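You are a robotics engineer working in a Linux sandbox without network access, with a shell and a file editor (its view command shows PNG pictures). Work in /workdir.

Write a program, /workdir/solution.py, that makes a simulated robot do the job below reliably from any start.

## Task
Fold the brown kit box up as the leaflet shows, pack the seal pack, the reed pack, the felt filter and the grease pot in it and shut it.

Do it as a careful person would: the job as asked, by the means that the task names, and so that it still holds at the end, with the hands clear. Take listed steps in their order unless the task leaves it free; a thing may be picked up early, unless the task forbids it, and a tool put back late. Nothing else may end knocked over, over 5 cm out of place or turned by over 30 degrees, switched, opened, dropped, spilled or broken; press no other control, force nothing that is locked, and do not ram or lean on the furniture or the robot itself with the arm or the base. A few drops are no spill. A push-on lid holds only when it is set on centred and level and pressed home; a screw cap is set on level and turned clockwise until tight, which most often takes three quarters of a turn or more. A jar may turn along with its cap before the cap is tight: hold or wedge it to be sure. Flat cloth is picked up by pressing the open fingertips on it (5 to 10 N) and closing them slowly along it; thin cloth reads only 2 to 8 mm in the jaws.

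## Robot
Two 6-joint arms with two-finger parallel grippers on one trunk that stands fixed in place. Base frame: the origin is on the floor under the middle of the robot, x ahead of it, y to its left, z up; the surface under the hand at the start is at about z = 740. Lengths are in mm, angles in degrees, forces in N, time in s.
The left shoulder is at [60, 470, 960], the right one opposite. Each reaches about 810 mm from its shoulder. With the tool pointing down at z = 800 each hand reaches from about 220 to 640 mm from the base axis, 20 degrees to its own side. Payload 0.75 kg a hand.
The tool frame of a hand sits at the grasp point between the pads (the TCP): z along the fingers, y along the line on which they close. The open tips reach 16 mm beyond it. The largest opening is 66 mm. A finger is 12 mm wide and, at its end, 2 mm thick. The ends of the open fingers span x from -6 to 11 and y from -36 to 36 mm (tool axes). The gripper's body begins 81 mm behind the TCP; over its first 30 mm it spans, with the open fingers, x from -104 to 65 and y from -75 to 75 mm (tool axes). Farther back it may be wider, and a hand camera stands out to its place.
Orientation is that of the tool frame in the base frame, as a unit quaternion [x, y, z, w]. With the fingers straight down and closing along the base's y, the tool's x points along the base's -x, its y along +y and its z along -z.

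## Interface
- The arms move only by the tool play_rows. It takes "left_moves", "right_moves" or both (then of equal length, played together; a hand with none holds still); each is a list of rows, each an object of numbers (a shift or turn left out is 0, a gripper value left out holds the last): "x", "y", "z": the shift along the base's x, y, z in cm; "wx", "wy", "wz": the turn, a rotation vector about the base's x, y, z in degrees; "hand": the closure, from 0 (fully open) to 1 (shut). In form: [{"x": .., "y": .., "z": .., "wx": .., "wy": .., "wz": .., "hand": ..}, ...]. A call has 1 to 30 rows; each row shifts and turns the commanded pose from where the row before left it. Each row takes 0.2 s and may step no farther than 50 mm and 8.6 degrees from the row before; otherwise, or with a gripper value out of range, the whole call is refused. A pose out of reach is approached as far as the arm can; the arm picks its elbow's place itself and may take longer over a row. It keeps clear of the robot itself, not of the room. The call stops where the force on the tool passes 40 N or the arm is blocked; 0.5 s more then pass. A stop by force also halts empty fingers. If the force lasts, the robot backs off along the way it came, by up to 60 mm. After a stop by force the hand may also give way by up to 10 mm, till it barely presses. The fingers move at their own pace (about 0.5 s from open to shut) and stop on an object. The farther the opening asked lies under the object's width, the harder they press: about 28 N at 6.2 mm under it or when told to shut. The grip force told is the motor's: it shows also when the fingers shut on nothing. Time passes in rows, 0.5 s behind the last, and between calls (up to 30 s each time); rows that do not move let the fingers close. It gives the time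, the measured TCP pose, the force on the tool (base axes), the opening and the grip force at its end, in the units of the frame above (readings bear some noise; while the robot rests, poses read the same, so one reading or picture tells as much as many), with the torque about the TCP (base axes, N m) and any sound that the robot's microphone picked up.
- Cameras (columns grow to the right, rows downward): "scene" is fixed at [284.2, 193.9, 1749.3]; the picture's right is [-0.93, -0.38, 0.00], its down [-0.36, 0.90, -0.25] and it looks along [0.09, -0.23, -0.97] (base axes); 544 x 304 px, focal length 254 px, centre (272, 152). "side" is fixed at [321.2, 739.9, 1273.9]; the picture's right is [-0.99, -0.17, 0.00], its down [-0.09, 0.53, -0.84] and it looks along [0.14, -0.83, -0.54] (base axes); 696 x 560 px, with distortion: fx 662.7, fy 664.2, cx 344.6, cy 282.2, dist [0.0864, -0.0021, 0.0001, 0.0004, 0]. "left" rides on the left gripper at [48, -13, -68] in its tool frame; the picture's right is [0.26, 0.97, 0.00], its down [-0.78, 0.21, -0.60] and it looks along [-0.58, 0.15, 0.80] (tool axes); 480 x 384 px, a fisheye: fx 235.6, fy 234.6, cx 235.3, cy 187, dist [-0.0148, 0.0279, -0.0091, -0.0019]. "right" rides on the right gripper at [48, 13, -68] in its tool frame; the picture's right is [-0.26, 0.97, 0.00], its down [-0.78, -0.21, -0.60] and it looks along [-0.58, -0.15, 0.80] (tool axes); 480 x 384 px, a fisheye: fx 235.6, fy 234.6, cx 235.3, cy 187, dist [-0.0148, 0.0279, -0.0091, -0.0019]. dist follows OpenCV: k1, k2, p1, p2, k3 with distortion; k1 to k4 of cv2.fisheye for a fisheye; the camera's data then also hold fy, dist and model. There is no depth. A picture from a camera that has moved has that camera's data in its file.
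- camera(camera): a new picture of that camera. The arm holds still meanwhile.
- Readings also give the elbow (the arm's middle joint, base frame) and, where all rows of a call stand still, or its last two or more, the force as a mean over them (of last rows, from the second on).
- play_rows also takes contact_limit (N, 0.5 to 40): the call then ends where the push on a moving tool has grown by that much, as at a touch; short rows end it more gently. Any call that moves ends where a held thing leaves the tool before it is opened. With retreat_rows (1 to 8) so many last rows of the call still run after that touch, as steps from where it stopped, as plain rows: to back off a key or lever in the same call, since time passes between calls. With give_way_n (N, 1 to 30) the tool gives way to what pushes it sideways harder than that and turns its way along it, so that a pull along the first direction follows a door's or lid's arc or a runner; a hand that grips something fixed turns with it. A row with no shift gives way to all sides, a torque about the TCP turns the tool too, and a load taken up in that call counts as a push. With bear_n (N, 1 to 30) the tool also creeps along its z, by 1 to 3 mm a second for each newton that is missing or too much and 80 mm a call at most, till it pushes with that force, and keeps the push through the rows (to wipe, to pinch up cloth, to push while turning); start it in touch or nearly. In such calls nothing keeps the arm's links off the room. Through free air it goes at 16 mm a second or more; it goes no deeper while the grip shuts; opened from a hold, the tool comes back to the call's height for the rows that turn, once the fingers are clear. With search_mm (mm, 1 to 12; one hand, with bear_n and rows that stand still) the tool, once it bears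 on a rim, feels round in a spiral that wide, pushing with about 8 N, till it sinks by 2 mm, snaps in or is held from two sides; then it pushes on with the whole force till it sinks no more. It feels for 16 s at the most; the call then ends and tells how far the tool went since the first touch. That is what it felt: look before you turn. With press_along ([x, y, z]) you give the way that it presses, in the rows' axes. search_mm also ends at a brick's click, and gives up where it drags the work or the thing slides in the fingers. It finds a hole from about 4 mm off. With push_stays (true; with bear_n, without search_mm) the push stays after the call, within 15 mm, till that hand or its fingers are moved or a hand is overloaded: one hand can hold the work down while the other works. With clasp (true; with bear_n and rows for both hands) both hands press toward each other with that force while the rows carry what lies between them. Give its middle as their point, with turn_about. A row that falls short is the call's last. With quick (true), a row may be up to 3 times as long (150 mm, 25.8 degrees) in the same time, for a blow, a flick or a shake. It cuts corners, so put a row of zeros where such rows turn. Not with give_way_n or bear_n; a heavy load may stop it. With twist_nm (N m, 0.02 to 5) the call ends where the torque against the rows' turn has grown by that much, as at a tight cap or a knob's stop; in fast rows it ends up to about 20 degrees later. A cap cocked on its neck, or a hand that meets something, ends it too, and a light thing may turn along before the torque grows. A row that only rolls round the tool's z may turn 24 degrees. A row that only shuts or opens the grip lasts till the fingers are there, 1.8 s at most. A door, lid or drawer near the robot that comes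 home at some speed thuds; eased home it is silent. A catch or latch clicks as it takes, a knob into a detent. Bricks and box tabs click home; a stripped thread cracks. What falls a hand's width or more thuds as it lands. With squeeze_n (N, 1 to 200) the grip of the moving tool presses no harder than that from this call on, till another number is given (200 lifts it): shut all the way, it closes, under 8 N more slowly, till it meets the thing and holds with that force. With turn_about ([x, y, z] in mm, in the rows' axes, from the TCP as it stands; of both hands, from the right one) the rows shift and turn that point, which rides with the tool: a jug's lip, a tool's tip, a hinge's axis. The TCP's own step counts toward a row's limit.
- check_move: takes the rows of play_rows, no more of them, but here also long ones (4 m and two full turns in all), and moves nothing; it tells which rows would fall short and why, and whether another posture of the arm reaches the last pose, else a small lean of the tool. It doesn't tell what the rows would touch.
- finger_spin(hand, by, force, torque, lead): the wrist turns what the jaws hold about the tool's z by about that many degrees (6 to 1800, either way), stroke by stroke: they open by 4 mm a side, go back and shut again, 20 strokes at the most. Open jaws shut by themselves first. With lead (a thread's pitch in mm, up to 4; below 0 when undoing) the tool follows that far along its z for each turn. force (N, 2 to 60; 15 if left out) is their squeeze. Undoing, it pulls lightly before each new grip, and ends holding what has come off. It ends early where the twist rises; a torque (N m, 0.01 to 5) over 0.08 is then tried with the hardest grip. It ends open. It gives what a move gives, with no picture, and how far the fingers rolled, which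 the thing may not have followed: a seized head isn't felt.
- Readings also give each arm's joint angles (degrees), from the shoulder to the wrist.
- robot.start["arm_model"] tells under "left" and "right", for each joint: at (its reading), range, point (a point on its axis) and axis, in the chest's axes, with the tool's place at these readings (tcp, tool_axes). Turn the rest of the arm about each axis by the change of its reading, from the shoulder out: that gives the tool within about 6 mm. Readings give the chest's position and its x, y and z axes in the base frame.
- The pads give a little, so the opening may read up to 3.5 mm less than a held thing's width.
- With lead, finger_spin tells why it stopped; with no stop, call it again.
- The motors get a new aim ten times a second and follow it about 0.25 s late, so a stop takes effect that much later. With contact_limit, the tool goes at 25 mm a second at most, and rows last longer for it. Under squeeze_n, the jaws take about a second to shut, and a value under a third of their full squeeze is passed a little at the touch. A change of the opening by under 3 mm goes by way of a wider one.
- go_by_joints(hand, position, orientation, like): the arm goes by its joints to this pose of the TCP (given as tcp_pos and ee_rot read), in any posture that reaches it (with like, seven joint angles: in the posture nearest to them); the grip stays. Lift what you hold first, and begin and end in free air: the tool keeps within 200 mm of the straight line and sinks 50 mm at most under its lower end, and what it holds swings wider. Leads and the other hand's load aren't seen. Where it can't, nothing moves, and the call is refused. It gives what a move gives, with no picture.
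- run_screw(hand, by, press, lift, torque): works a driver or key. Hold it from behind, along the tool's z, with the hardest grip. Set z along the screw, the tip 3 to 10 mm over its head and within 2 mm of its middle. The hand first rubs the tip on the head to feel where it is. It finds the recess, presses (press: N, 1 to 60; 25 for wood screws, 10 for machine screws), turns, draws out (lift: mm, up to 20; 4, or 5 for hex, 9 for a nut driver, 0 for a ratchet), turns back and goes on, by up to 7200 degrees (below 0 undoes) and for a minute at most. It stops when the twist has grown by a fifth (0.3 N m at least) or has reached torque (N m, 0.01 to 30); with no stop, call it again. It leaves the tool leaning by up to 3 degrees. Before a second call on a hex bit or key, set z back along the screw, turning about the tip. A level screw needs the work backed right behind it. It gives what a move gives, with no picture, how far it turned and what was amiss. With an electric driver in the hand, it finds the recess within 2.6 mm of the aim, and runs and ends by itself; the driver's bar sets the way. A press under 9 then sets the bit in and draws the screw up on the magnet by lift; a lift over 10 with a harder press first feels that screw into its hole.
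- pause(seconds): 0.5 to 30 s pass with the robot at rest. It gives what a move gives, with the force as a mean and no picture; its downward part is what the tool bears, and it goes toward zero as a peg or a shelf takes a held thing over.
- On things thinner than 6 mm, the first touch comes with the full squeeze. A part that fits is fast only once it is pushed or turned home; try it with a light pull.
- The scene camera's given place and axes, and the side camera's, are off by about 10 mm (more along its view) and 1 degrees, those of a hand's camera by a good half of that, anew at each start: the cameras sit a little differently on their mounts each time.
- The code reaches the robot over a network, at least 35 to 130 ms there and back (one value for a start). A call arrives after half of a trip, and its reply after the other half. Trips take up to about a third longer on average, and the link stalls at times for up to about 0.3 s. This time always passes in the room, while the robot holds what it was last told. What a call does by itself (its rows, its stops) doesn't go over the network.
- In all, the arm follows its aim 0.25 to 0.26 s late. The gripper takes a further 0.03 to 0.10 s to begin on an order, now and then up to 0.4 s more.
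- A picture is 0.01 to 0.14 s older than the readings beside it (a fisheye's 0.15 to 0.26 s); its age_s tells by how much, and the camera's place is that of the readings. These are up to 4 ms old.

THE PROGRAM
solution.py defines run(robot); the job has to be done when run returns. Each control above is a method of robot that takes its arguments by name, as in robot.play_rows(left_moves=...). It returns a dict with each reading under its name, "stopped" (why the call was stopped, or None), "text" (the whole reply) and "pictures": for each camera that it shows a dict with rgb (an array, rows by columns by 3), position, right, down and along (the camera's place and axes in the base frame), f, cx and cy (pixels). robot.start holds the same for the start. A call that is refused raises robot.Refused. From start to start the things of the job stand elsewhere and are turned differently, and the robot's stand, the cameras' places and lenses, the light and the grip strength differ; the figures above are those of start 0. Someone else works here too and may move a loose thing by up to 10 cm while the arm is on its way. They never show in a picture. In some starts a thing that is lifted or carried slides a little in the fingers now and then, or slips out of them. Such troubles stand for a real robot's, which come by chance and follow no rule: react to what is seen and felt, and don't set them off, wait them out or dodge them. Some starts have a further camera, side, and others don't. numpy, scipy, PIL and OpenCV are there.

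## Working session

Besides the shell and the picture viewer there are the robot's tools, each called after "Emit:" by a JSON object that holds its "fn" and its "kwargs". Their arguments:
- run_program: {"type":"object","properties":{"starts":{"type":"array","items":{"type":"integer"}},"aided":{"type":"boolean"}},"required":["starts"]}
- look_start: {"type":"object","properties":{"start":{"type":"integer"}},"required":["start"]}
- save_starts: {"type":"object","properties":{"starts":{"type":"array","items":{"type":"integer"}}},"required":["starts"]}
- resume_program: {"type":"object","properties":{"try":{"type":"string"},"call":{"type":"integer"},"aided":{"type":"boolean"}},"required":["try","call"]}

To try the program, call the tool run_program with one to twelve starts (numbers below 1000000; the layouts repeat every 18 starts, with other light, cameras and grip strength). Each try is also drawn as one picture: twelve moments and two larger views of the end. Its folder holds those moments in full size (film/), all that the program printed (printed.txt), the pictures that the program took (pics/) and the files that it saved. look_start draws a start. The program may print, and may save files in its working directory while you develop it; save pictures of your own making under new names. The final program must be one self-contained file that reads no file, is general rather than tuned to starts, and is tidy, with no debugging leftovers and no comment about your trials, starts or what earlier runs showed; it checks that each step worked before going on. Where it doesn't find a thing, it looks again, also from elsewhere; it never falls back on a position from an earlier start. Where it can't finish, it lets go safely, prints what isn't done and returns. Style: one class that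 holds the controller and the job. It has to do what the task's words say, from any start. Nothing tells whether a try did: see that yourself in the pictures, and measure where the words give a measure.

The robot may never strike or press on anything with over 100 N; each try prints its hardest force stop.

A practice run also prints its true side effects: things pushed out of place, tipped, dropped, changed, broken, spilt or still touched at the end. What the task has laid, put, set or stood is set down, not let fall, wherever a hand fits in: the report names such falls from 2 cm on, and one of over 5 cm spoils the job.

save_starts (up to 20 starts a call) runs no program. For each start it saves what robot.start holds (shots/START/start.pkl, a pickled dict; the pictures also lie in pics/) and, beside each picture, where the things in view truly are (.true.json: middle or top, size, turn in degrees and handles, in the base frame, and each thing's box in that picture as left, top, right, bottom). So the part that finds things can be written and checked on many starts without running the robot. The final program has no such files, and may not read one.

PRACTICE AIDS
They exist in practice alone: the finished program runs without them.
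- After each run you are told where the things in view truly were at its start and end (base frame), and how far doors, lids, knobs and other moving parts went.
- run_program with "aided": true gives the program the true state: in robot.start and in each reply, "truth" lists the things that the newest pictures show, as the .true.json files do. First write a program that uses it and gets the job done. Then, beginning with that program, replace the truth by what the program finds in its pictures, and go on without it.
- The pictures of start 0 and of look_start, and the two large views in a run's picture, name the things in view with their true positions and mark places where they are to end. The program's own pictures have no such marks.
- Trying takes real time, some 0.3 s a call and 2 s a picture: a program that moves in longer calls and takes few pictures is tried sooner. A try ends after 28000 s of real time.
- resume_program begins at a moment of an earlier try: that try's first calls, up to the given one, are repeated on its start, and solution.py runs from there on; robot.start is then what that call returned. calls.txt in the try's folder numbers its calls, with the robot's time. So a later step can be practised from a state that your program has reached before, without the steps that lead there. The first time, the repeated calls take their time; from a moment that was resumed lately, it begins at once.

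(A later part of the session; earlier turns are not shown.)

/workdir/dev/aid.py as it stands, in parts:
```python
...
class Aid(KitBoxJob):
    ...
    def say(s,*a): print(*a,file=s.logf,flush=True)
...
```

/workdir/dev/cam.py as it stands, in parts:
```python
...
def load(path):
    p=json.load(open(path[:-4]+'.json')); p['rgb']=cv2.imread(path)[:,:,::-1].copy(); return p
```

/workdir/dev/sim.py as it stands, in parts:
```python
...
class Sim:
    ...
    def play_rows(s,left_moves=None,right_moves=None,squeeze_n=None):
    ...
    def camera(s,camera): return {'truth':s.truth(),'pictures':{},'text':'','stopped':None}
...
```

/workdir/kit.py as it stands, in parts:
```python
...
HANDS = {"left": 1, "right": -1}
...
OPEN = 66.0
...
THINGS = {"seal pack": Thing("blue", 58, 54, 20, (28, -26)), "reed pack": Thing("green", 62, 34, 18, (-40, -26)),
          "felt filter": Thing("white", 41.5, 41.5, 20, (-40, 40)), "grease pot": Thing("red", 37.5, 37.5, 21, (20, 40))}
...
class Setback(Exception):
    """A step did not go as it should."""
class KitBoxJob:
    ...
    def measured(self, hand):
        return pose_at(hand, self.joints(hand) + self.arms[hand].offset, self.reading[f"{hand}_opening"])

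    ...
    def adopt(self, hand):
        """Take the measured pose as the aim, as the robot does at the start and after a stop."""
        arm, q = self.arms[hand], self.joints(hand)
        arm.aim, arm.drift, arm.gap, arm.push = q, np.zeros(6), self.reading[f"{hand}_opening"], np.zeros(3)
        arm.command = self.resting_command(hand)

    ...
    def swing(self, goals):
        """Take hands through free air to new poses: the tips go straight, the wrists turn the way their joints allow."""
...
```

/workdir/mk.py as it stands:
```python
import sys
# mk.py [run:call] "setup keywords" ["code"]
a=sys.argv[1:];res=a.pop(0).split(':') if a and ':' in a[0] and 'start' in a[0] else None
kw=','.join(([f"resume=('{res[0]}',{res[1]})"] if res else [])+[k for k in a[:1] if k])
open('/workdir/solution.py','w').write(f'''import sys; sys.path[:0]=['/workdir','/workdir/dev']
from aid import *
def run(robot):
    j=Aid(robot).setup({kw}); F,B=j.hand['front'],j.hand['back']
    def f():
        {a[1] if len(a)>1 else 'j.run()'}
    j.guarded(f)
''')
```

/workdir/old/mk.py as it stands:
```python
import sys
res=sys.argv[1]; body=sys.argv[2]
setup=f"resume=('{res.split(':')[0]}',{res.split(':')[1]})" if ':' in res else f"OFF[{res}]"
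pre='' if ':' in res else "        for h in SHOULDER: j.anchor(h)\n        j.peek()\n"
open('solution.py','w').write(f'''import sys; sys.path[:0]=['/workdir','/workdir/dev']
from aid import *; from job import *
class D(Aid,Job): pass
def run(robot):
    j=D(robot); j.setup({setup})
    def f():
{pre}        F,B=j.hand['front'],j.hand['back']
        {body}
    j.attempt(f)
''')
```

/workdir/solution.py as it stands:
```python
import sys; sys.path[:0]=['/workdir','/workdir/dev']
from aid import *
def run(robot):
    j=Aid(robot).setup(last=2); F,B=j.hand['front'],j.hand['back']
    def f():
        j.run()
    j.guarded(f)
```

```bash
cd /workdir && ./Q 101; cp kit.py tmp/ctx13/kit8.py; for s in 212 213 214 215; do echo == $s; ./S 094 $s '^@1[2-9]|slid|jump' 120; done; sed -n 1060,1123p kit.py; sed -n 404,424p kit.py
```

```text
303: DONE;
321: DONE;
== 212
 > jump 88 look_for:1128 seal pack [652 192 137 10 0] [578 354 136 10 0]
 > jump 94 look_for:1128 reed pack [ 373 323 -170 9 0] [ 302 386 -167 9 0]
 > jump 112 look_for:1128 reed pack [ 302 386 -167 9 0] [ 324 385 -168 9 0]
 > jump 132 look_for:1128 grease pot [ 291 -277 -31 10 0] [ 324 -336 -31 10 0]
 > jump 166 look_at_box:772 brown kit box [462 -44 0 1 0] [415 -56 0 2 0]
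@12 #402 976s raise the back wall
@13 #428 1064s pack the seal pack
 > jump 442 look_at_box:772 brown kit box [418 -56 -1 1 0] [371 1 -89 1 0]
 > jump 457 check_unmoved:798 seal pack [578 354 136 10 0] [ 347 29 -179 80 0]
 slid -1
@14 #465 1134s pack the reed pack
 > jump 478 check_unmoved:798 reed pack [ 324 385 -168 9 0] [ 346 -38 -178 79 1]
 slid 0
@15 #486 1164s pack the felt filter
 > jump 501 check_unmoved:798 felt filter [ 489 -421 -141 10 0] [ 415 -40 -140 81 1]
 slid -1
@16 #509 1201s pack the grease pot
 > jump 521 check_unmoved:798 grease pot [ 324 -336 -31 10 0] [410 21 -30 82 6]
 slid 0
@17 #529 1231s check the packing
@18 #541 1263s shut the lid
 > jump 554 look_at_box:772 brown kit box [371 0 -90 1 0] [425 -65 -1 1 0]
 > jump 554 look_at_box:772 seal pack [ 347 28 -180 13 0] [397 -89 -90 13 0]
 > jump 554 look_at_box:772 reed pack [ 345 -40 -179 12 0] [465 -92 -90 12 0]
 > jump 554 look_at_box:772 felt filter [ 411 -42 -141 13 0] [468 -26 -51 13 0]
 > jump 554 look_at_box:772 grease pot [410 23 -29 13 0] [403 -26 60 13 0]
== 213
 > jump 93 look_for:1128 felt filter [ 705 -194 151 10 0] [ 574 -345 -180 10 0]
 > jump 111 look_for:1128 grease pot [ 441 -320 -157 10 0] [ 499 -418 -156 10 0]
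 > jump 146 look_at_box:772 brown kit box [ 470 70 -178 1 0] [ 416 52 -179 1 0]
@12 #378 962s raise the back wall
@13 #404 1050s pack the seal pack
 > jump 418 look_at_box:772 brown kit box [419 53 180 1 0] [371 -7 -92 1 0]
 > jump 433 check_unmoved:798 seal pack [543 387 -98 10 0] [348 21 178 83 0]
 slid 0
@14 #441 1118s pack the reed pack
 > jump 453 check_unmoved:798 reed pack [ 656 502 -177 9 0] [344 -49 179 77 3]
 slid 0
@15 #461 1148s pack the felt filter
 > jump 476 check_unmoved:798 felt filter [ 574 -345 -180 10 0] [414 -49 179 81 1]
 slid -2
@16 #484 1186s pack the grease pot
 > jump 495 check_unmoved:798 grease pot [ 499 -418 -156 10 0] [ 412 11 -157 84 7]
 slid -1
@17 #503 1213s check the packing
@18 #515 1245s shut the lid
 > jump 531 look_at_box:772 brown kit box [371 -8 -92 1 0] [423 56 180 1 0]
 > jump 531 look_at_box:772 seal pack [346 21 178 13 0] [451 81 90 13 0]
 > jump 531 look_at_box:772 reed pack [343 -49 178 12 0] [381 82 90 12 0]
 > jump 531 look_at_box:772 felt filter [410 -50 179 13 0] [383 15 91 13 0]
 > jump 531 look_at_box:772 grease pot [ 410 11 -157 13 0] [444 17 115 13 0]
== 214
 > jump 88 look_for:1128 seal pack [ 655 361 -167 10 0] [ 583 441 -166 10 0]
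 > jump 105 look_for:1128 reed pack [536 344 -92 9 0] [579 334 -92 9 0]
 > jump 126 look_for:1128 felt filter [ 443 -321 115 10 0] [ 501 -340 115 10 0]
 > jump 143 look_for:1128 grease pot [ 339 -278 98 10 0] [ 335 -338 99 10 0]
 > jump 178 look_at_box:772 brown kit box [491 -48 10 1 0] [413 -60 -1 2 0]
@12 #425 1002s raise the back wall
@13 #451 1090s pack the seal pack
 > jump 465 look_at_box:772 brown kit box [422 -62 1 1 0] [370 -4 -90 1 0]
 > jump 480 check_unmoved:798 seal pack [ 583 441 -166 10 0] [ 345 22 -180 79 0]
 slid 0
@14 #488 1157s pack the reed pack
 > jump 499 check_unmoved:798 reed pack [579 334 -92 9 0] [ 348 -43 -180 81 1]
 slid 1
@15 #507 1182s pack the felt filter
 > jump 522 check_unmoved:798 felt filter [ 501 -340 115 10 0] [412 -42 116 82 0]
 slid -1
@16 #530 1218s pack the grease pot
 > jump 541 check_unmoved:798 grease pot [ 335 -338 99 10 0] [409 15 99 82 6]
 slid 1
@17 #549 1246s check the packing
@18 #561 1277s shut the lid
 > jump 574 look_at_box:772 brown kit box [370 -4 -90 1 0] [423 -67 -1 1 0]
 > jump 574 look_at_box:772 seal pack [344 23 180 13 0] [396 -93 -91 13 0]
 > jump 574 look_at_box:772 reed pack [346 -43 180 12 0] [462 -92 -91 12 0]
 > jump 574 look_at_box:772 felt filter [409 -45 115 13 0] [ 465 -29 -156 13 0]
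 > jump 574 look_at_box:772 grease pot [409 16 100 13 0] [ 404 -28 -171 13 0]
== 215
 > jump 87 look_for:1128 seal pack [ 544 427 -100 10 0] [ 559 459 -100 10 0]
 > jump 93 look_for:1128 reed pack [ 349 318 -174 9 0] [ 317 366 -168 9 0]
 > jump 111 look_for:1128 reed pack [ 317 366 -168 9 0] [ 334 387 -168 9 0]
 > jump 131 look_for:1128 grease pot [ 319 -215 -9 10 0] [ 332 -336 -8 10 0]
 > jump 165 look_at_box:772 brown kit box [491 46 -13 1 0] [424 -51 0 2 0]
@12 #413 1000s raise the back wall
@13 #439 1088s pack the seal pack
 > jump 453 look_at_box:772 brown kit box [432 -63 1 1 0] [380 1 -89 1 0]
 > jump 468 check_unmoved:798 seal pack [ 559 459 -100 10 0] [ 355 27 -180 84 1]
 slid 1
@14 #476 1155s pack the reed pack
 > jump 488 check_unmoved:798 reed pack [ 334 387 -168 9 0] [ 357 -40 -179 83 2]
 slid -3
@15 #496 1185s pack the felt filter
 > jump 511 check_unmoved:798 felt filter [ 566 -299 -101 10 0] [ 424 -41 -100 84 0]
 slid -2
@16 #519 1222s pack the grease pot
 > jump 531 check_unmoved:798 grease pot [ 332 -336 -8 10 0] [418 20 -7 84 6]
 slid -2
@17 #539 1251s check the packing
@18 #551 1283s shut the lid
 > jump 564 look_at_box:772 brown kit box [381 0 -90 1 0] [433 -64 0 1 0]
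 > jump 564 look_at_box:772 seal pack [ 354 30 -180 13 0] [403 -91 -90 13 0]
 > jump 564 look_at_box:772 reed pack [ 353 -40 -179 12 0] [473 -92 -90 12 0]
 > jump 564 look_at_box:772 felt filter [ 420 -43 -101 13 0] [476 -25 -11 13 0]
 > jump 564 look_at_box:772 grease pot [417 21 -6 13 0] [413 -28 83 13 0]
        self.check_fold(15)

    def fold_back(self):
        self.bring_box(FOR_LID)
        self.steady()
        self.folding = {"back wall": 41, "lid": 0}
        if self.angles["back wall"] < 15:
            self.lift_lid()
        self.push_lid_up(15)
        self.wait(15)
        self.go(self.hand["back"], self.behind_lid(90, reach=30, off=222, push=0), step=25)
        self.rise(self.hand["back"], 230)
        self.check_fold(20)

    def lift_lid(self):
        """Break the back wall's crease by lifting the lid at a wing, which may turn between the lightly shut jaws."""
        def at(angle, gap):
            point = partial(on_panel, "near wing", {"back wall": angle, "near wing": 95}, 30, 197)
            along_wing = np.eye(3) - np.outer(point(1) - point(0), point(1) - point(0))
            return self.pose(point(-1.5), along_wing @ leaning(0, np.interp(angle, [0, 68], [-15, 8])), along_wing @ -V, gap)

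        hand = self.hand["back"]
        self.travel(hand, at(0, 36))
        self.go(hand, at(0, 0), at(0, 0), at(0, 0), squeeze_n=8)
        self.go(hand, *[at(a, 0) for a in np.linspace(0, 68, 18)])
        self.wait(10)
        self.go(hand, at(55, 0), at(42, 0), at(32, 0), at(32, 36), at(32, 36), raised(at(32, 36), 60), squeeze_n=200)

    def behind_lid(self, wall, lid=0.0, reach=153.0, off=2.0, **options):
        return self.behind("lid", {"back wall": wall, "lid": lid}, reach, off=off, **options)

    def push_lid_up(self, start):
        hand = self.hand["back"]
        self.travel(hand, self.behind_lid(start, under=45, off=70), 215)
        self.go(hand, *[self.behind_lid(a, under=np.interp(a, [15, 60, 90], [45, 60, 55])) for a in np.arange(start, 91, 4)], step=18)
        self.go(hand, self.behind_lid(90, reach=45, push=3), step=9)

    def shut(self):
        """The back hand swings the lid down while the front hand tucks the flap in behind the front wall."""
        def at(lid, push=5.0):
            return self.behind_lid(91, lid, np.interp(lid, [0, 40, 90], [45, 48, 60]), off=0, push=push,
                                   lean=np.interp(lid, [40, 70, 90], [50, 30, 12]), gap=np.interp(lid, [0, 30], [0, OPEN]))

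        def tuck(lid, flap, off=0.0, push=0.0):
            point = on_panel("flap", {"back wall": 90, "lid": lid, "flap": flap}, 26, 0, off)
            return self.pose(point, leaning(0, 56), -U, push=push * V)

        front, back = self.hand["front"], self.hand["back"]
        self.bring_box(FOR_LID)
        self.steady()
        self.folding = {"back wall": 88, "lid": 92, "flap": 88}
        self.push_lid_up(32)
        self.go(back, *[at(lid) for lid in np.arange(0, 56, 2.5)])
        self.rise(front, 70)
        self.go(front, self.pose([0, -130, 75], leaning(0, 56), -U))
        self.go(back, at(60), at(64), at(67))
        self.go(front, tuck(67, 90, 35), tuck(67, 90, 10), tuck(67, 105, 0, 6), step=6)
        lids = np.linspace(67, 77, 6)
        self.move({front: [tuck(lid, 105, 0, 6) for lid in lids], back: [at(lid) for lid in lids]})
        self.go(front, self.pose([0, -110, 80], leaning(0, 56), -U))
        self.go(back, *[at(lid, 5 + (lid - 77) / 2) for lid in np.linspace(77, 92, 8)])
        self.wait(20)
        self.check_fold(6)

        if match > max(80, 0.6 * inside.sum()) and np.mean(around == 1) < 0.15 and np.mean(around == -1) > 0.35:
            found.append((match * (match / inside.sum() * np.mean(around == -1)) ** 4, place))
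    return found


# ---------------------------------------------------------------- the job
# Where each hand looks at the blank from: x, y towards its own side, height, lean ahead and inward, roll.
SURVEY = [(440, 170, 150, 10, 12, -150), (400, 200, 110, 0, 0, -70), (380, 230, 200, 0, 0, 0), (430, 180, 100, -15, 45, 0),
          (370, 60, 120, -5, 12, 10), (440, 150, 70, 0, 10, 40), (330, 40, 130, 0, 20, 90), (430, -70, 130, 12, 33, 90),
          (520, 90, 110, 0, 33, 85)]
# Where a hand looks for a thing from: x, y, lean ahead.
LOOKOUTS = [(x, y, lean) for x, lean in ((310, 0), (440, 14), (560, 30)) for y in (-450, -270, -90, 90, 270, 450)]

# Where the box is to stand: x, y towards the lid's side, and how far the lid is turned away from the robot.
FOR_SIDE = {"far": (420, -55, 0), "near": (445, -50, 0)}
FOR_FRONT, FOR_LID, FOR_PACKING = (436, -52, 0), (430, -65, 0), (375, 0, 90)

# Heights through which a fingertip takes the edge of a flat panel; it starts slowly so as not to slip off.
RISE = 5.5 * (1.045 ** np.arange(60) - 1)

# Stages of rolling the inner wall in: v and z of the outer fingertip, lean, opening, push inward and push down.
```

View /workdir/runs/094_start213/film.png

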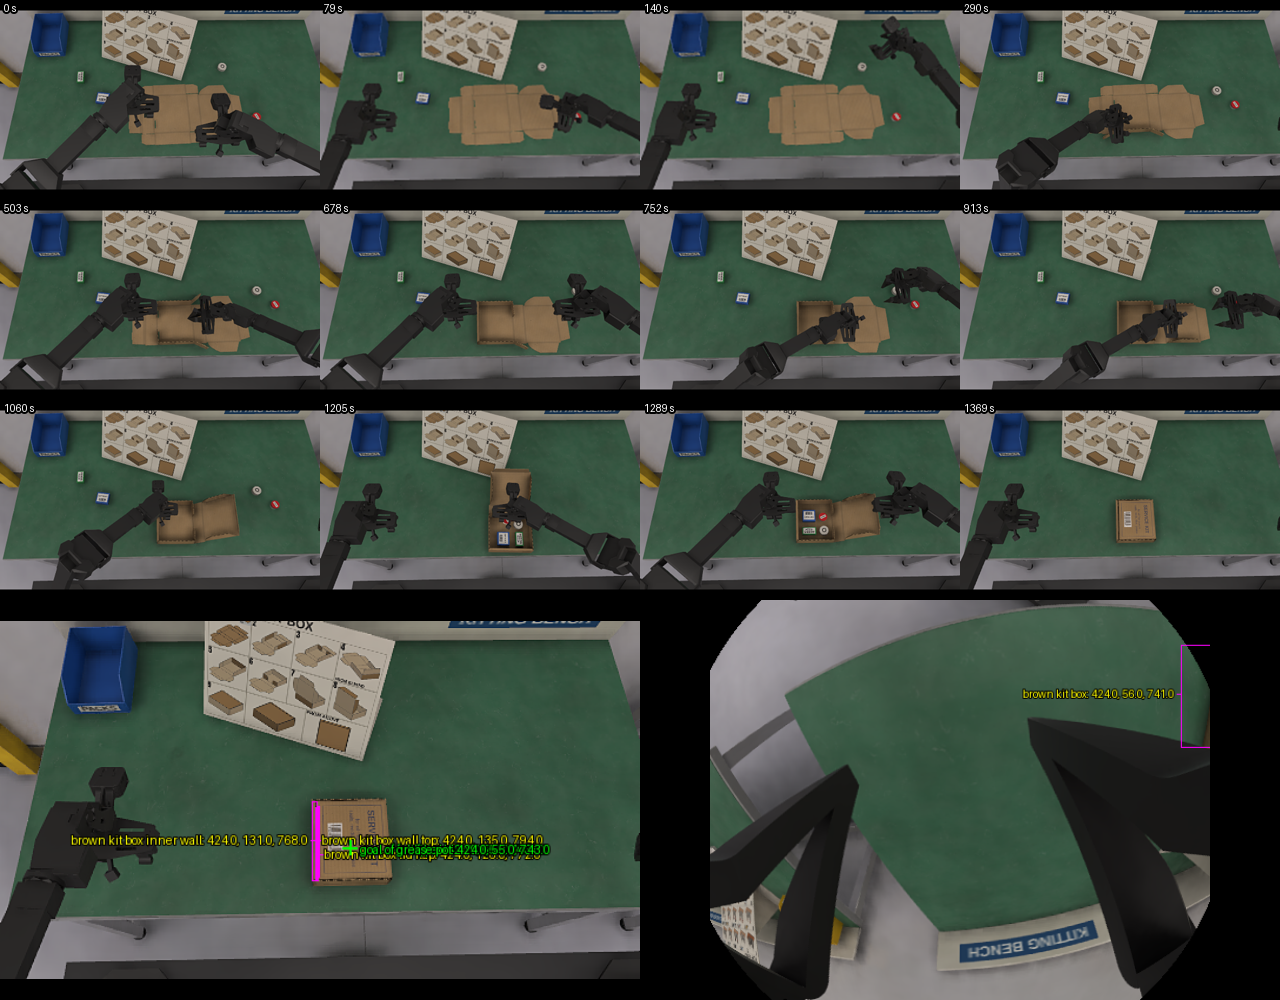

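```bash
cd /workdir && cat >> dev/aid.py <<'E'
class Dropper(Aid):
    """Practice only: lets the carried thing fall once, part of the way through its swing."""
    drops={}
    def play(s,tracks,**o):
        if s.carrying and inspect.stack(0)[1].function=='swing':
            h,_,thing=s.carrying; name=[n for n,t in THINGS.items() if t==thing][0]
            if s.drops.get(name):
                f=s.drops[name].pop(0); k=max(1,int(round(f*len(tracks[h]))))
                super().play({h:tracks[h][:k]},**o)
                s.robot.play_rows(**{h+'_moves':[{'hand':max(0,1-(thing.width+8)/OPEN)}]*3})
                s.reading=s.robot.play_rows(**{h+'_moves':[{'hand':1}]*3})
                s.robot.camera(camera=h); s.say('@ DROP',name,f,s.measured(h).tip,'->',s.tp[name])
                for hand in HANDS: s.adopt(hand)
                raise Setback('a move was stopped: (practice) left the tool')
        super().play(tracks,**o)
E
sed -i 's/j=Aid(robot)/j=Dropper(robot)/' mk.py
python3 mk.py 094_start213:404 "drops={'seal pack':[0.4],'reed pack':[0.6],'felt filter':[0.3],'grease pot':[1.0]}"; cat solution.py; python3 - <<'E'
import sys,pickle; sys.path[:0]=['/workdir','/workdir/dev']
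from aid import *
S=pickle.load(open('/workdir/runs/094_start213/snaps.pkl','rb')); print(list(S[404]), S[404]['stepno'], vars(S[404]['arms']['left']).keys())
E
sed -n 268,288p kit.py; sed -n 365,407p kit.py; sed -n 759,853p kit.py
```

```text
import sys; sys.path[:0]=['/workdir','/workdir/dev']
from aid import *
def run(robot):
    j=Dropper(robot).setup(resume=('094_start213',404),drops={'seal pack':[0.4],'reed pack':[0.6],'felt filter':[0.3],'grease pot':[1.0]}); F,B=j.hand['front'],j.hand['back']
    def f():
        j.run()
    j.guarded(f)
['reading', 'arms', 'mounts', 'lid_side', 'place', 'angles', 'folding', 'places', 'heard', 'carrying', 'slips', 'true', 'tp', 'stepno'] 13 dict_keys(['offset', 'aim', 'drift', 'gap', 'push', 'anchored', 'command'])
BENCH_GRID = np.stack([*np.mgrid[220:820:2, -700:700:2], np.full((300, 700), BENCH)], -1)


def colours(rgb):
    """Masks of the colours on the bench, with the camera's cast taken out."""
    smooth = cv2.GaussianBlur(rgb.astype(np.float32), (0, 0), 0.8) + 4
    tint = np.log(smooth[..., [0, 2]] / smooth[..., [1]])
    bench = (np.linalg.norm(tint - BENCH_TINT, axis=2) < 0.2) & (smooth[..., 1] > 40)
    level = smooth.max(axis=2) / (np.median(smooth[bench, 1]) if bench.sum() > 500 else 100)
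    if bench.sum() > 500:
        tint -= np.median(tint[bench], axis=0) - BENCH_TINT
    red, blue, lit = tint[..., 0], tint[..., 1], level > 0.3
    return {"bench": lit & (red < -0.22) & (red > -0.62) & (blue < -0.08) & (blue > -0.4),
            "card": lit & (red > 0.04) & (red < 0.55) & (blue < -0.15) & (red - blue > 0.3),
            "white": (level > 1.0) & (np.abs(red) < 0.2) & (np.abs(blue) < 0.15),
            "blue": lit & (blue > 0.2) & (red < -0.15),
            "green": lit & (red + blue < -0.92) & (blue < -0.3) & (red < -0.4),
            "red": lit & (red > 0.55) & (blue > -0.35),
            "warmth": smooth[..., 0] - 0.6 * smooth[..., 1]}




def filled(view, mask):
    """The patches of a mask together with the print and the labels that they enclose, wholly or in part."""
    mask = cv2.morphologyEx(mask.astype(np.uint8), cv2.MORPH_CLOSE, np.ones((3, 3)))
    patches = cv2.findContours(mask, cv2.RETR_LIST, cv2.CHAIN_APPROX_SIMPLE)[0]
    inside = cover(view, [cv2.convexHull(patch)[:, 0] for patch in patches])
    count, labels = cv2.connectedComponents(view.white.astype(np.uint8))
    enclosed = np.bincount(labels[inside], minlength=count) > 0.25 * np.bincount(labels.ravel())
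    return inside | enclosed[labels] & view.white


def thing_evidence(view, thing):
    """How much each pixel speaks for belonging to a thing: 1 for its own colour, -1 for bench and card."""
    patches = {colour: filled(view, getattr(view, colour)) for colour in ("blue", "green", "red")}
    # where a green rim blurs into its white label, it has the colour of the bench
    blurred = cv2.dilate((patches["green"] & view.white).astype(np.uint8), np.ones((7, 7))) > 0
    ground = (view.bench | view.card) & ~(blurred | view.green)
    coloured = np.any(list(patches.values()), axis=0)
    own = patches[thing.colour] if thing.colour in patches else filled(view, view.white & ~coloured) & ~coloured
    return np.select([ground, own, coloured, view.white], [-1, 1, -0.5, 0.4], 0)


def thing_cover(view, thing, place, floor=0.0):
    return cover(view, [cv2.convexHull(project(view, thing_points(thing, place, floor)).astype(np.float32))[:, 0]])


def spot(view, thing):
    """The places where a picture shows this thing, each with a figure for how well it shows there."""
    evidence, found = thing_evidence(view, thing), []
    plan = sample(evidence == 1, project(view, BENCH_GRID + thing.height * UP)) > 0.5
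    _, _, sizes, middles = cv2.connectedComponentsWithStats(plan.astype(np.uint8))
    for column, row in middles[(sizes[:, 4] > 60) & (sizes[:, 4] < 1800)].astype(int):
        fits = [climb(lambda place: evidence[thing_cover(view, thing, place)].sum(), [*BENCH_GRID[row, column, :2], yaw],
                      [8, 8, 0 if is_round(thing) else 16], 5) for yaw in ([0] if is_round(thing) else [0, 45, 90, 135])]
        place, match = max(fits, key=lambda fit: fit[1])
        inside = thing_cover(view, thing, place)
        distance = cv2.distanceTransform((~inside).astype(np.uint8), cv2.DIST_L2, 3)
        around = evidence[(distance > 1.5) & (distance < 2.5 + np.sqrt(inside.sum()) / 8)]
        if match > max(80, 0.6 * inside.sum()) and np.mean(around == 1) < 0.15 and np.mean(around == -1) > 0.35:
            found.append((match * (match / inside.sum() * np.mean(around == -1)) ** 4, place))
    return found

        return np.abs(misses(best))

    def look_at_box(self):
        """Stand back and find the box's place and the angles of its creases."""
        for x, y, z in ((-45, 185, 220), (-10, 130, 280)):
            origin, axes = self.frame()
            middle = (origin + 40 * axes[:, 1]) * [1, 1, 0]
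            for height in (90, z):
                for hand in sorted(HANDS, key=lambda hand: -self.aimed(hand).tip[2]):
                    self.rise(hand, min(height, self.box_points()[..., 2].max() - BENCH + 40))
            self.swing({hand: within_reach(hand, bench_pose(middle + [x, s * y, z], leaning(0, -8 * s), -U, 0))
                        for hand, s in HANDS.items()})
            self.wait(1.0)
            if self.track([self.view(camera) for camera in ("scene", *HANDS)]):
                return
        raise Setback("the box is not to be seen")

    def track(self, views):
        def apply(x):
            self.place, self.angles = x[:3].copy(), dict(zip(self.angles, x[3:]))

        def match(x):
            doubt = 4 * np.abs(x[3:] - after) + 50 * np.maximum(np.minimum(2 * after, 0) - x[3:], 0)
            return self.box_match(views, x[:3], dict(zip(expected, x[3:]))) - doubt.sum()

        known, expected = np.r_[self.place, list(self.angles.values())], self.folding
        before, after = np.array([self.angles[name] for name in expected]), np.array(list(expected.values()), float)
        fits = [climb(match, np.r_[self.place, after + t * (before - after)], np.r_[8, 8, 3, [12] * len(after)], 3)
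                for t in ((0, 0.5, 1) if expected else (0,))]
        best = max(fits, key=lambda fit: fit[1])[0]
        start = np.r_[best[:3], list({**self.angles, **dict(zip(expected, best[3:]))}.values())]
        misses = self.fit_edges(views, apply, start, np.r_[20, 20, 5, [2.0] * len(self.angles)], (8, 4, 3))
        if len(misses) > 50 and np.median(misses) < 1.2 and self.box_shows(views):
            return True
        apply(known)
        return False

    def check_unmoved(self):
        """A glance from above before a hand comes down: someone else may have moved the box."""
        match = partial(self.box_match, [self.view("scene")])
        place, best = climb(match, self.place, [16, 16, 4], 3)
        if np.linalg.norm(place[:2] - self.place[:2]) > 12 and match(self.place) < 0.97 * best:
            self.place = place
            raise Setback("the box has been moved")

    def check_fold(self, slack):
        self.look_at_box()
        for name, angle in self.folding.items():
            if angle > 0 and self.angles[name] < angle - slack:
                raise Setback(f"the {name} stands at {self.angles[name]:.0f} degrees")

    # ------------------------------------------------------------ holding and moving the box
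    def hold(self, hand, u, v, fingers, camera, newtons=26, towards=np.zeros(3)):
        """Press the shut fingertips on flat card, and brace them `towards` where the other hand is to push from."""
        pose = within_reach(hand, self.pose([u, v, 5], fingers, camera, push=7 * towards - newtons * UP))
        self.travel(hand, raised(pose, 70, push=np.zeros(3)))
        self.check_unmoved()
        self.go(hand, *[pose._replace(push=-newtons * t * UP) for t in np.linspace(0, 1, 5)], pose, step=9)

    def steady(self, newtons=18):
        """The front hand rests the backs of its fingers on the front wall."""
        hand, pose = self.hand["front"], self.pose([0, -58, 51], leaning(0, 56), -U)
        self.travel(hand, raised(pose, 35))
        self.check_unmoved()
        self.go(hand, *[pose._replace(push=-newtons * t * UP) for t in np.linspace(0, 1, 4)], step=9)

    def handles(self):
        """The ways in which a hand can take the box by an upright wall."""
        if self.clicked:
            return [(self.hand["front"], partial(self.pose, [0, -78, 25], leaning(0, 0), -U))]
        return [(self.hand[end], partial(self.pose, [92 * s, 20 * t, 25], leaning(0, -28 * t), -t * V))
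                for side, s in SIDES.items() for end, t in ENDS.items() if self.angles[f"{side} side"] > 70]

    def bring_box(self, station, tolerance=(8, 12, 3)):
        """Slide the box to a station, or as near to it as a hand can take it."""
        def progress(handle):
            hand, at = handle
            return np.cumprod([self.leeway(hand, at(place=place)) > 0 and clearance(at(place=place), STAND) > 4 for place in way]).sum()

        for _ in range(3):
            way = np.linspace(self.place, self.station(*station), 11)
            handle = max(self.handles(), key=progress, default=None)
            if np.all(np.abs(way[-1] - way[0]) < tolerance) or not handle or progress(handle) < 3:
                return
            (hand, at), goal = handle, way[progress(handle) - 1]
            other = "left" if hand == "right" else "right"
            self.travel(other, home_pose(other), 220)
            self.travel(hand, raised(at(40), 50))
            self.check_unmoved()
            self.go(hand, at(40), at(40), at(0), at(0), at(0))
            self.place = goal
            self.go(hand, at(0), step=8, turn=2)
            self.go(hand, at(0), at(40), at(40), at(40))
            self.look_at_box()
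```

Emit:
{"fn": "resume_program", "kwargs": {"try": "094_start213", "call": 404, "aided": true}}

```text
start 213: the program ran to its end; ended at 2359 s after 764 calls; force stops 2, the hardest at 55 N; side effects: kit grease was dropped, not set down; grease pot was let fall 6 cm into its place; picture: runs/102_start213/film.png
truly, at the start (base frame, mm): brown kit box middle [470.0, 70.0, 741.0], turned -178.0 degrees; seal pack middle [543.0, 387.0, 750.0], turned -98.0 degrees; brown kit box inside top [470.0, 68.0, 743.0], turned -178.0 degrees; reed pack middle [656.0, 502.0, 749.0], turned -177.0 degrees; felt filter middle [705.0, -194.0, 750.0], turned 151.0 degrees; grease pot middle [441.0, -320.0, 750.0], turned -157.0 degrees; brown kit box right back ear middle [355.0, -42.0, 741.0], turned to 0.0 degrees (shut 90.0, open 0.0); brown kit box right front ear middle [348.0, 173.0, 741.0], turned to -0.0 degrees (shut 90.0, open 0.0); brown kit box right side middle [351.0, 66.0, 741.0], turned to 0.0 degrees (shut 90.0, open 0.0); brown kit box right lid wing middle [369.0, -148.0, 741.0], turned to 0.0 degrees (shut 90.0, open 0.0); brown kit box wall top middle [465.0, 208.0, 741.0], turned to -0.0 degrees (shut 90.0, open 0.0); brown kit box inner wall middle [464.0, 237.0, 741.0], turned to -0.0 degrees (shut 90.0, open 0.0); brown kit box front wall middle [466.0, 178.0, 741.0], turned to -0.0 degrees (shut 90.0, open 0.0); brown kit box back wall middle [473.0, -39.0, 741.0], turned to -0.0 degrees (shut 90.0, open 0.0); brown kit box lid middle [476.0, -142.0, 741.0], turned to 0.0 degrees (shut 90.0, open 0.0); brown kit box left front ear middle [584.0, 181.0, 741.0], turned to -0.0 degrees (shut 90.0, open 0.0)
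truly, at the end (base frame, mm): brown kit box middle [334.0, -386.0, 741.0], turned -56.0 degrees; seal pack middle [303.0, -372.0, 753.0], turned 29.0 degrees; brown kit box inside top [336.0, -385.0, 743.0], turned -56.0 degrees; reed pack middle [339.0, -449.0, 752.0], turned 174.0 degrees; felt filter middle [409.0, -399.0, 753.0], turned -159.0 degrees; grease pot middle [370.0, -351.0, 753.0], turned 19.0 degrees; brown kit box wall top middle [269.0, -429.0, 795.0], turned to 88.2 degrees (shut 90.0, open 0.0); brown kit box right front ear middle [304.0, -482.0, 769.0], turned to 89.6 degrees (shut 90.0, open 0.0); brown kit box right side middle [385.0, -463.0, 768.0], turned to 89.0 degrees (shut 90.0, open 0.0); brown kit box inner wall middle [272.0, -427.0, 769.0], turned to 91.0 degrees (shut 90.0, open 0.0); brown kit box front wall middle [266.0, -431.0, 768.0], turned to 89.5 degrees (shut 90.0, open 0.0); brown kit box right back ear middle [435.0, -394.0, 769.0], turned to 87.7 degrees (shut 90.0, open 0.0); brown kit box left front ear middle [234.0, -377.0, 768.0], turned to 89.6 degrees (shut 90.0, open 0.0); brown kit box left side middle [283.0, -309.0, 768.0], turned to 89.2 degrees (shut 90.0, open 0.0); brown kit box right lid wing middle [535.0, -356.0, 830.0], turned to 93.6 degrees (shut 90.0, open 0.0); brown kit box back wall middle [421.0, -329.0, 756.0], turned to 33.1 degrees (shut 90.0, open 0.0)
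truly, parts that move: brown kit box right back ear turns from 90 (shut) to 0 (open) degrees: 0 at the start, -50.7 to 148.6 on the way, 87.7 at the end; brown kit box right front ear turns from 90 (shut) to 0 (open) degrees: -0 at the start, -50.7 to 145.2 on the way, 89.6 at the end; brown kit box right side turns from 90 (shut) to 0 (open) degrees: 0 at the start, 0 to 152.5 on the way, 89 at the end; brown kit box right lid wing turns from 90 (shut) to 0 (open) degrees: 0 at the start, 0 to 160.8 on the way, 93.6 at the end; brown kit box wall top turns from 90 (shut) to 0 (open) degrees: -0 at the start, -0 to 96.8 on the way, 88.2 at the end; brown kit box inner wall turns from 90 (shut) to 0 (open) degrees: -0 at the start, -0 to 110.2 on the way, 91 at the end; brown kit box front wall turns from 90 (shut) to 0 (open) degrees: -0 at the start, -0.7 to 90.8 on the way, 89.5 at the end; brown kit box back wall turns from 90 (shut) to 0 (open) degrees: -0 at the start, -0.1 to 87.9 on the way, 33.1 at the end
```

```bash
cd /workdir; ./S 102 213 . 150 | head -110
```

```text
@13 #404 1050s pack the seal pack
 > jump 418 look_at_box:772 brown kit box [419 53 180 1 0] [370 -6 -91 1 0]
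@ box [377 0 89] [7.1 6.2 0.3]
 thing 425 seal pack [545.5 395 83 ] [2.5 8 1 ] [10 0]
 thing 428 seal pack [546 394 83] [3 7 1] [10 0]
 > jump 435 travel:633 seal pack [543 387 -98 10 0] [ 466 243 -131 10 0]
@ DROP seal pack 0.4 [469.1 250.2 815.2] -> [ 466 243 -131 10 0]
@ at pack:1293 travel:633 swing:604 # 435
@ PRINT Trying to pack the seal pack: a move was stopped: (practice) left the tool
@ PRINT While letting go: it slipped out of the fingers
@ box [377 0 89] [7.4 6.1 0.3]
@13 #444 1120s pack the seal pack
 thing 449 seal pack NONE [10 0]
 thing 453 seal pack [469 252 49] [3 9 0] [10 0]
 thing 457 seal pack [470.5 250.5 49 ] [4.5 7.5 0 ] [10 0]
 thing 460 seal pack [470 250 50] [4 7 1] [10 0]
 > jump 465 check_unmoved:798 seal pack [ 466 243 -131 10 0] [349 22 178 78 0]
 slid -2
 thing 473 seal pack [353.5 28.5 178 ] [8.5 6.5 0 ] [13 0]
@14 #473 1168s pack the reed pack
 thing 476 reed pack [656 512.5 4 ] [ 0 10.5 1 ] [9 0]
 thing 479 reed pack [656 512.5 4 ] [ 0 10.5 1 ] [9 0]
 > jump 486 travel:633 reed pack [ 656 502 -177 9 0] [ 468 169 -180 9 0]
@ DROP reed pack 0.6 [474.1 176.9 813.9] -> [ 468 169 -180 9 0]
@ at pack:1293 travel:633 swing:604 # 486
@ PRINT Trying to pack the reed pack: a move was stopped: (practice) left the tool
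@ PRINT While letting go: it slipped out of the fingers
@ box [377 1 89] [7 6.7 0.2]
@14 #495 1199s pack the reed pack
 thing 500 reed pack NONE [9 0]
 thing 504 reed pack NONE [9 0]
 thing 507 reed pack [473.5 177 0 ] [5.5 8 0 ] [9 0]
 thing 511 reed pack [472 177 1] [4 8 1] [9 0]
 thing 514 reed pack [472.5 177 1 ] [4.5 8 1 ] [9 0]
 > jump 519 check_unmoved:798 reed pack [ 468 169 -180 9 0] [344 -47 179 81 0]
 slid -2
 thing 527 reed pack [350 -39 0] [9 6 1] [12 0]
@15 #527 1251s pack the felt filter
 thing 534 felt filter [ 584.5 -337 0 ] [10.5 8 0 ] [10 0]
 thing 537 felt filter [ 584 -337 0] [10 8 0] [10 0]
 > jump 544 travel:633 felt filter [ 574 -345 -180 10 0] [ 569 -209 162 10 0]
@ DROP felt filter 0.3 [ 533.3 -245.2 815.7] -> [ 569 -209 162 10 0]
@ at pack:1293 travel:633 swing:604 # 544
@ PRINT Trying to pack the felt filter: a move was stopped: (practice) left the tool
@ PRINT While letting go: it slipped out of the fingers
@ box [377 1 89] [7.3 6.8 0.2]
@15 #553 1292s pack the felt filter
 thing 558 felt filter [ 578.5 -201 0 ] [ 9.5 8 18 ] [10 0]
 thing 561 felt filter [ 580 -200 0] [11 9 18] [10 0]
 thing 564 felt filter [ 580 -199.5 0 ] [11 9.5 18 ] [10 0]
 > jump 569 check_unmoved:798 felt filter [ 569 -209 162 10 0] [414 -47 162 80 0]
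 slid 1
 thing 577 felt filter [419 -40.5 0 ] [ 8 6.5 19 ] [13 0]
@16 #577 1328s pack the grease pot
 thing 580 grease pot [ 511 -410.5 0 ] [ 12 7.5 -24 ] [10 0]
 thing 583 grease pot [ 511 -411.5 0 ] [ 12 6.5 -24 ] [10 0]
 > jump 590 travel:633 grease pot [ 499 -418 -156 10 0] [ 409 13 -157 13 0]
@ DROP grease pot 1.0 [416.6 20.6 815.9] -> [ 409 13 -157 13 0]
@ at pack:1293 travel:633 swing:604 # 590
@ PRINT Trying to pack the grease pot: a move was stopped: (practice) left the tool
@ PRINT While letting go: it slipped out of the fingers
@ box [377 -0 89] [8.4 6 0.2]
@16 #599 1360s pack the grease pot
 thing 604 grease pot NONE [13 0]
 thing 608 grease pot NONE [13 0]
 thing 611 grease pot NONE [13 0]
 thing 614 grease pot NONE [13 0]
 thing 617 grease pot NONE [13 0]
 thing 620 grease pot NONE [13 0]
 thing 623 grease pot [418 25.5 0 ] [ 9 12.5 -23 ] [13 0]
 thing 629 grease pot [418 20.5 0 ] [ 9 7.5 -23 ] [13 0]
 thing 632 grease pot [418.5 19.5 0 ] [ 9.5 6.5 -23 ] [13 0]
 > jump 643 look_for:1135 brown kit box [369 -6 -91 1 0] [326 172 -82 1 0]
 > jump 643 look_for:1135 seal pack [345 22 178 13 0] [ 295 196 -171 13 0]
 > jump 643 look_for:1135 reed pack [341 -46 178 12 0] [ 303 132 -171 12 0]
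 > jump 643 look_for:1135 felt filter [411 -47 161 13 0] [372 145 173 13 0]
 > jump 643 look_for:1135 grease pot [ 409 13 -157 13 0] [ 341 214 -160 13 0]
 thing 643 grease pot [347 220.5 0 ] [ 6 6.5 -20 ] [13 0]
 thing 646 grease pot [347 221 0] [ 6 7 -20] [13 0]
 > jump 651 check_unmoved:798 grease pot [ 341 214 -160 13 0] [ 410 11 -159 82 0]
@ at pack:1295 check_unmoved:802 # 651
@ PRINT Trying to pack the grease pot: the box has been moved
 > jump 662 look_at_box:772 grease pot [ 410 11 -159 82 0] [ 341 216 -159 13 0]
@ box [332 180 99] [5.9 6.9 0.2]
@16 #664 1466s pack the grease pot
 > jump 678 look_at_box:772 brown kit box [326 173 -81 1 0] [369 -6 -90 1 0]
 > jump 678 look_at_box:772 seal pack [ 294 197 -169 13 0] [ 340 22 -178 13 0]
 > jump 678 look_at_box:772 reed pack [ 303 134 -171 12 0] [ 340 -41 -180 12 0]
 > jump 678 look_at_box:772 felt filter [371 147 173 13 0] [409 -39 164 13 0]
 > jump 678 look_at_box:772 grease pot [ 341 216 -159 13 0] [ 389 34 -167 13 0]
@ box [377 0 91] [8 6.3 0.7]
 thing 685 grease pot NONE [13 0]
 thing 689 grease pot [398 36 0] [ 9 2 -13] [13 0]
 thing 693 grease pot [396.5 40.5 0 ] [ 7.5 6.5 -13 ] [13 0]
 thing 696 grease pot [397.5 40 0 ] [ 8.5 6 -13 ] [13 0]
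@ at pack:1286 pick:1212 # 700
@ PRINT Trying to pack the grease pot: the grease pot is not between the fingers
 > jump 705 look_at_box:772 seal pack [ 340 22 -178 13 0] [ 325 33 -180 13 0]
 > jump 705 look_at_box:772 grease pot [ 389 34 -167 13 0] [405 -8 -99 13 0]
@ box [377 0 90] [8 6.2 0.5]
@16 #707 1544s pack the grease pot
 thing 712 grease pot [413.5 -3.5 0 ] [ 8.5 4.5 -81 ] [13 0]
 thing 719 grease pot [414.5 -2 0 ] [ 9.5 6 -81 ] [13 0]
 thing 722 grease pot [414 -1.5 0 ] [ 9 6.5 -81 ] [13 0]
@ at pack:1286 pick:1212 # 726
@ PRINT Trying to pack the grease pot: the grease pot is not between the fingers
 > jump 731 look_at_box:772 grease pot [405 -8 -99 13 0] [395 37 -97 13 0]
@ box [377 1 91] [8.3 6.6 0.7]
@16 #733 1594s pack the grease pot
 thing 738 grease pot [403 46 0] [ 8 9 -83] [13 0]
```

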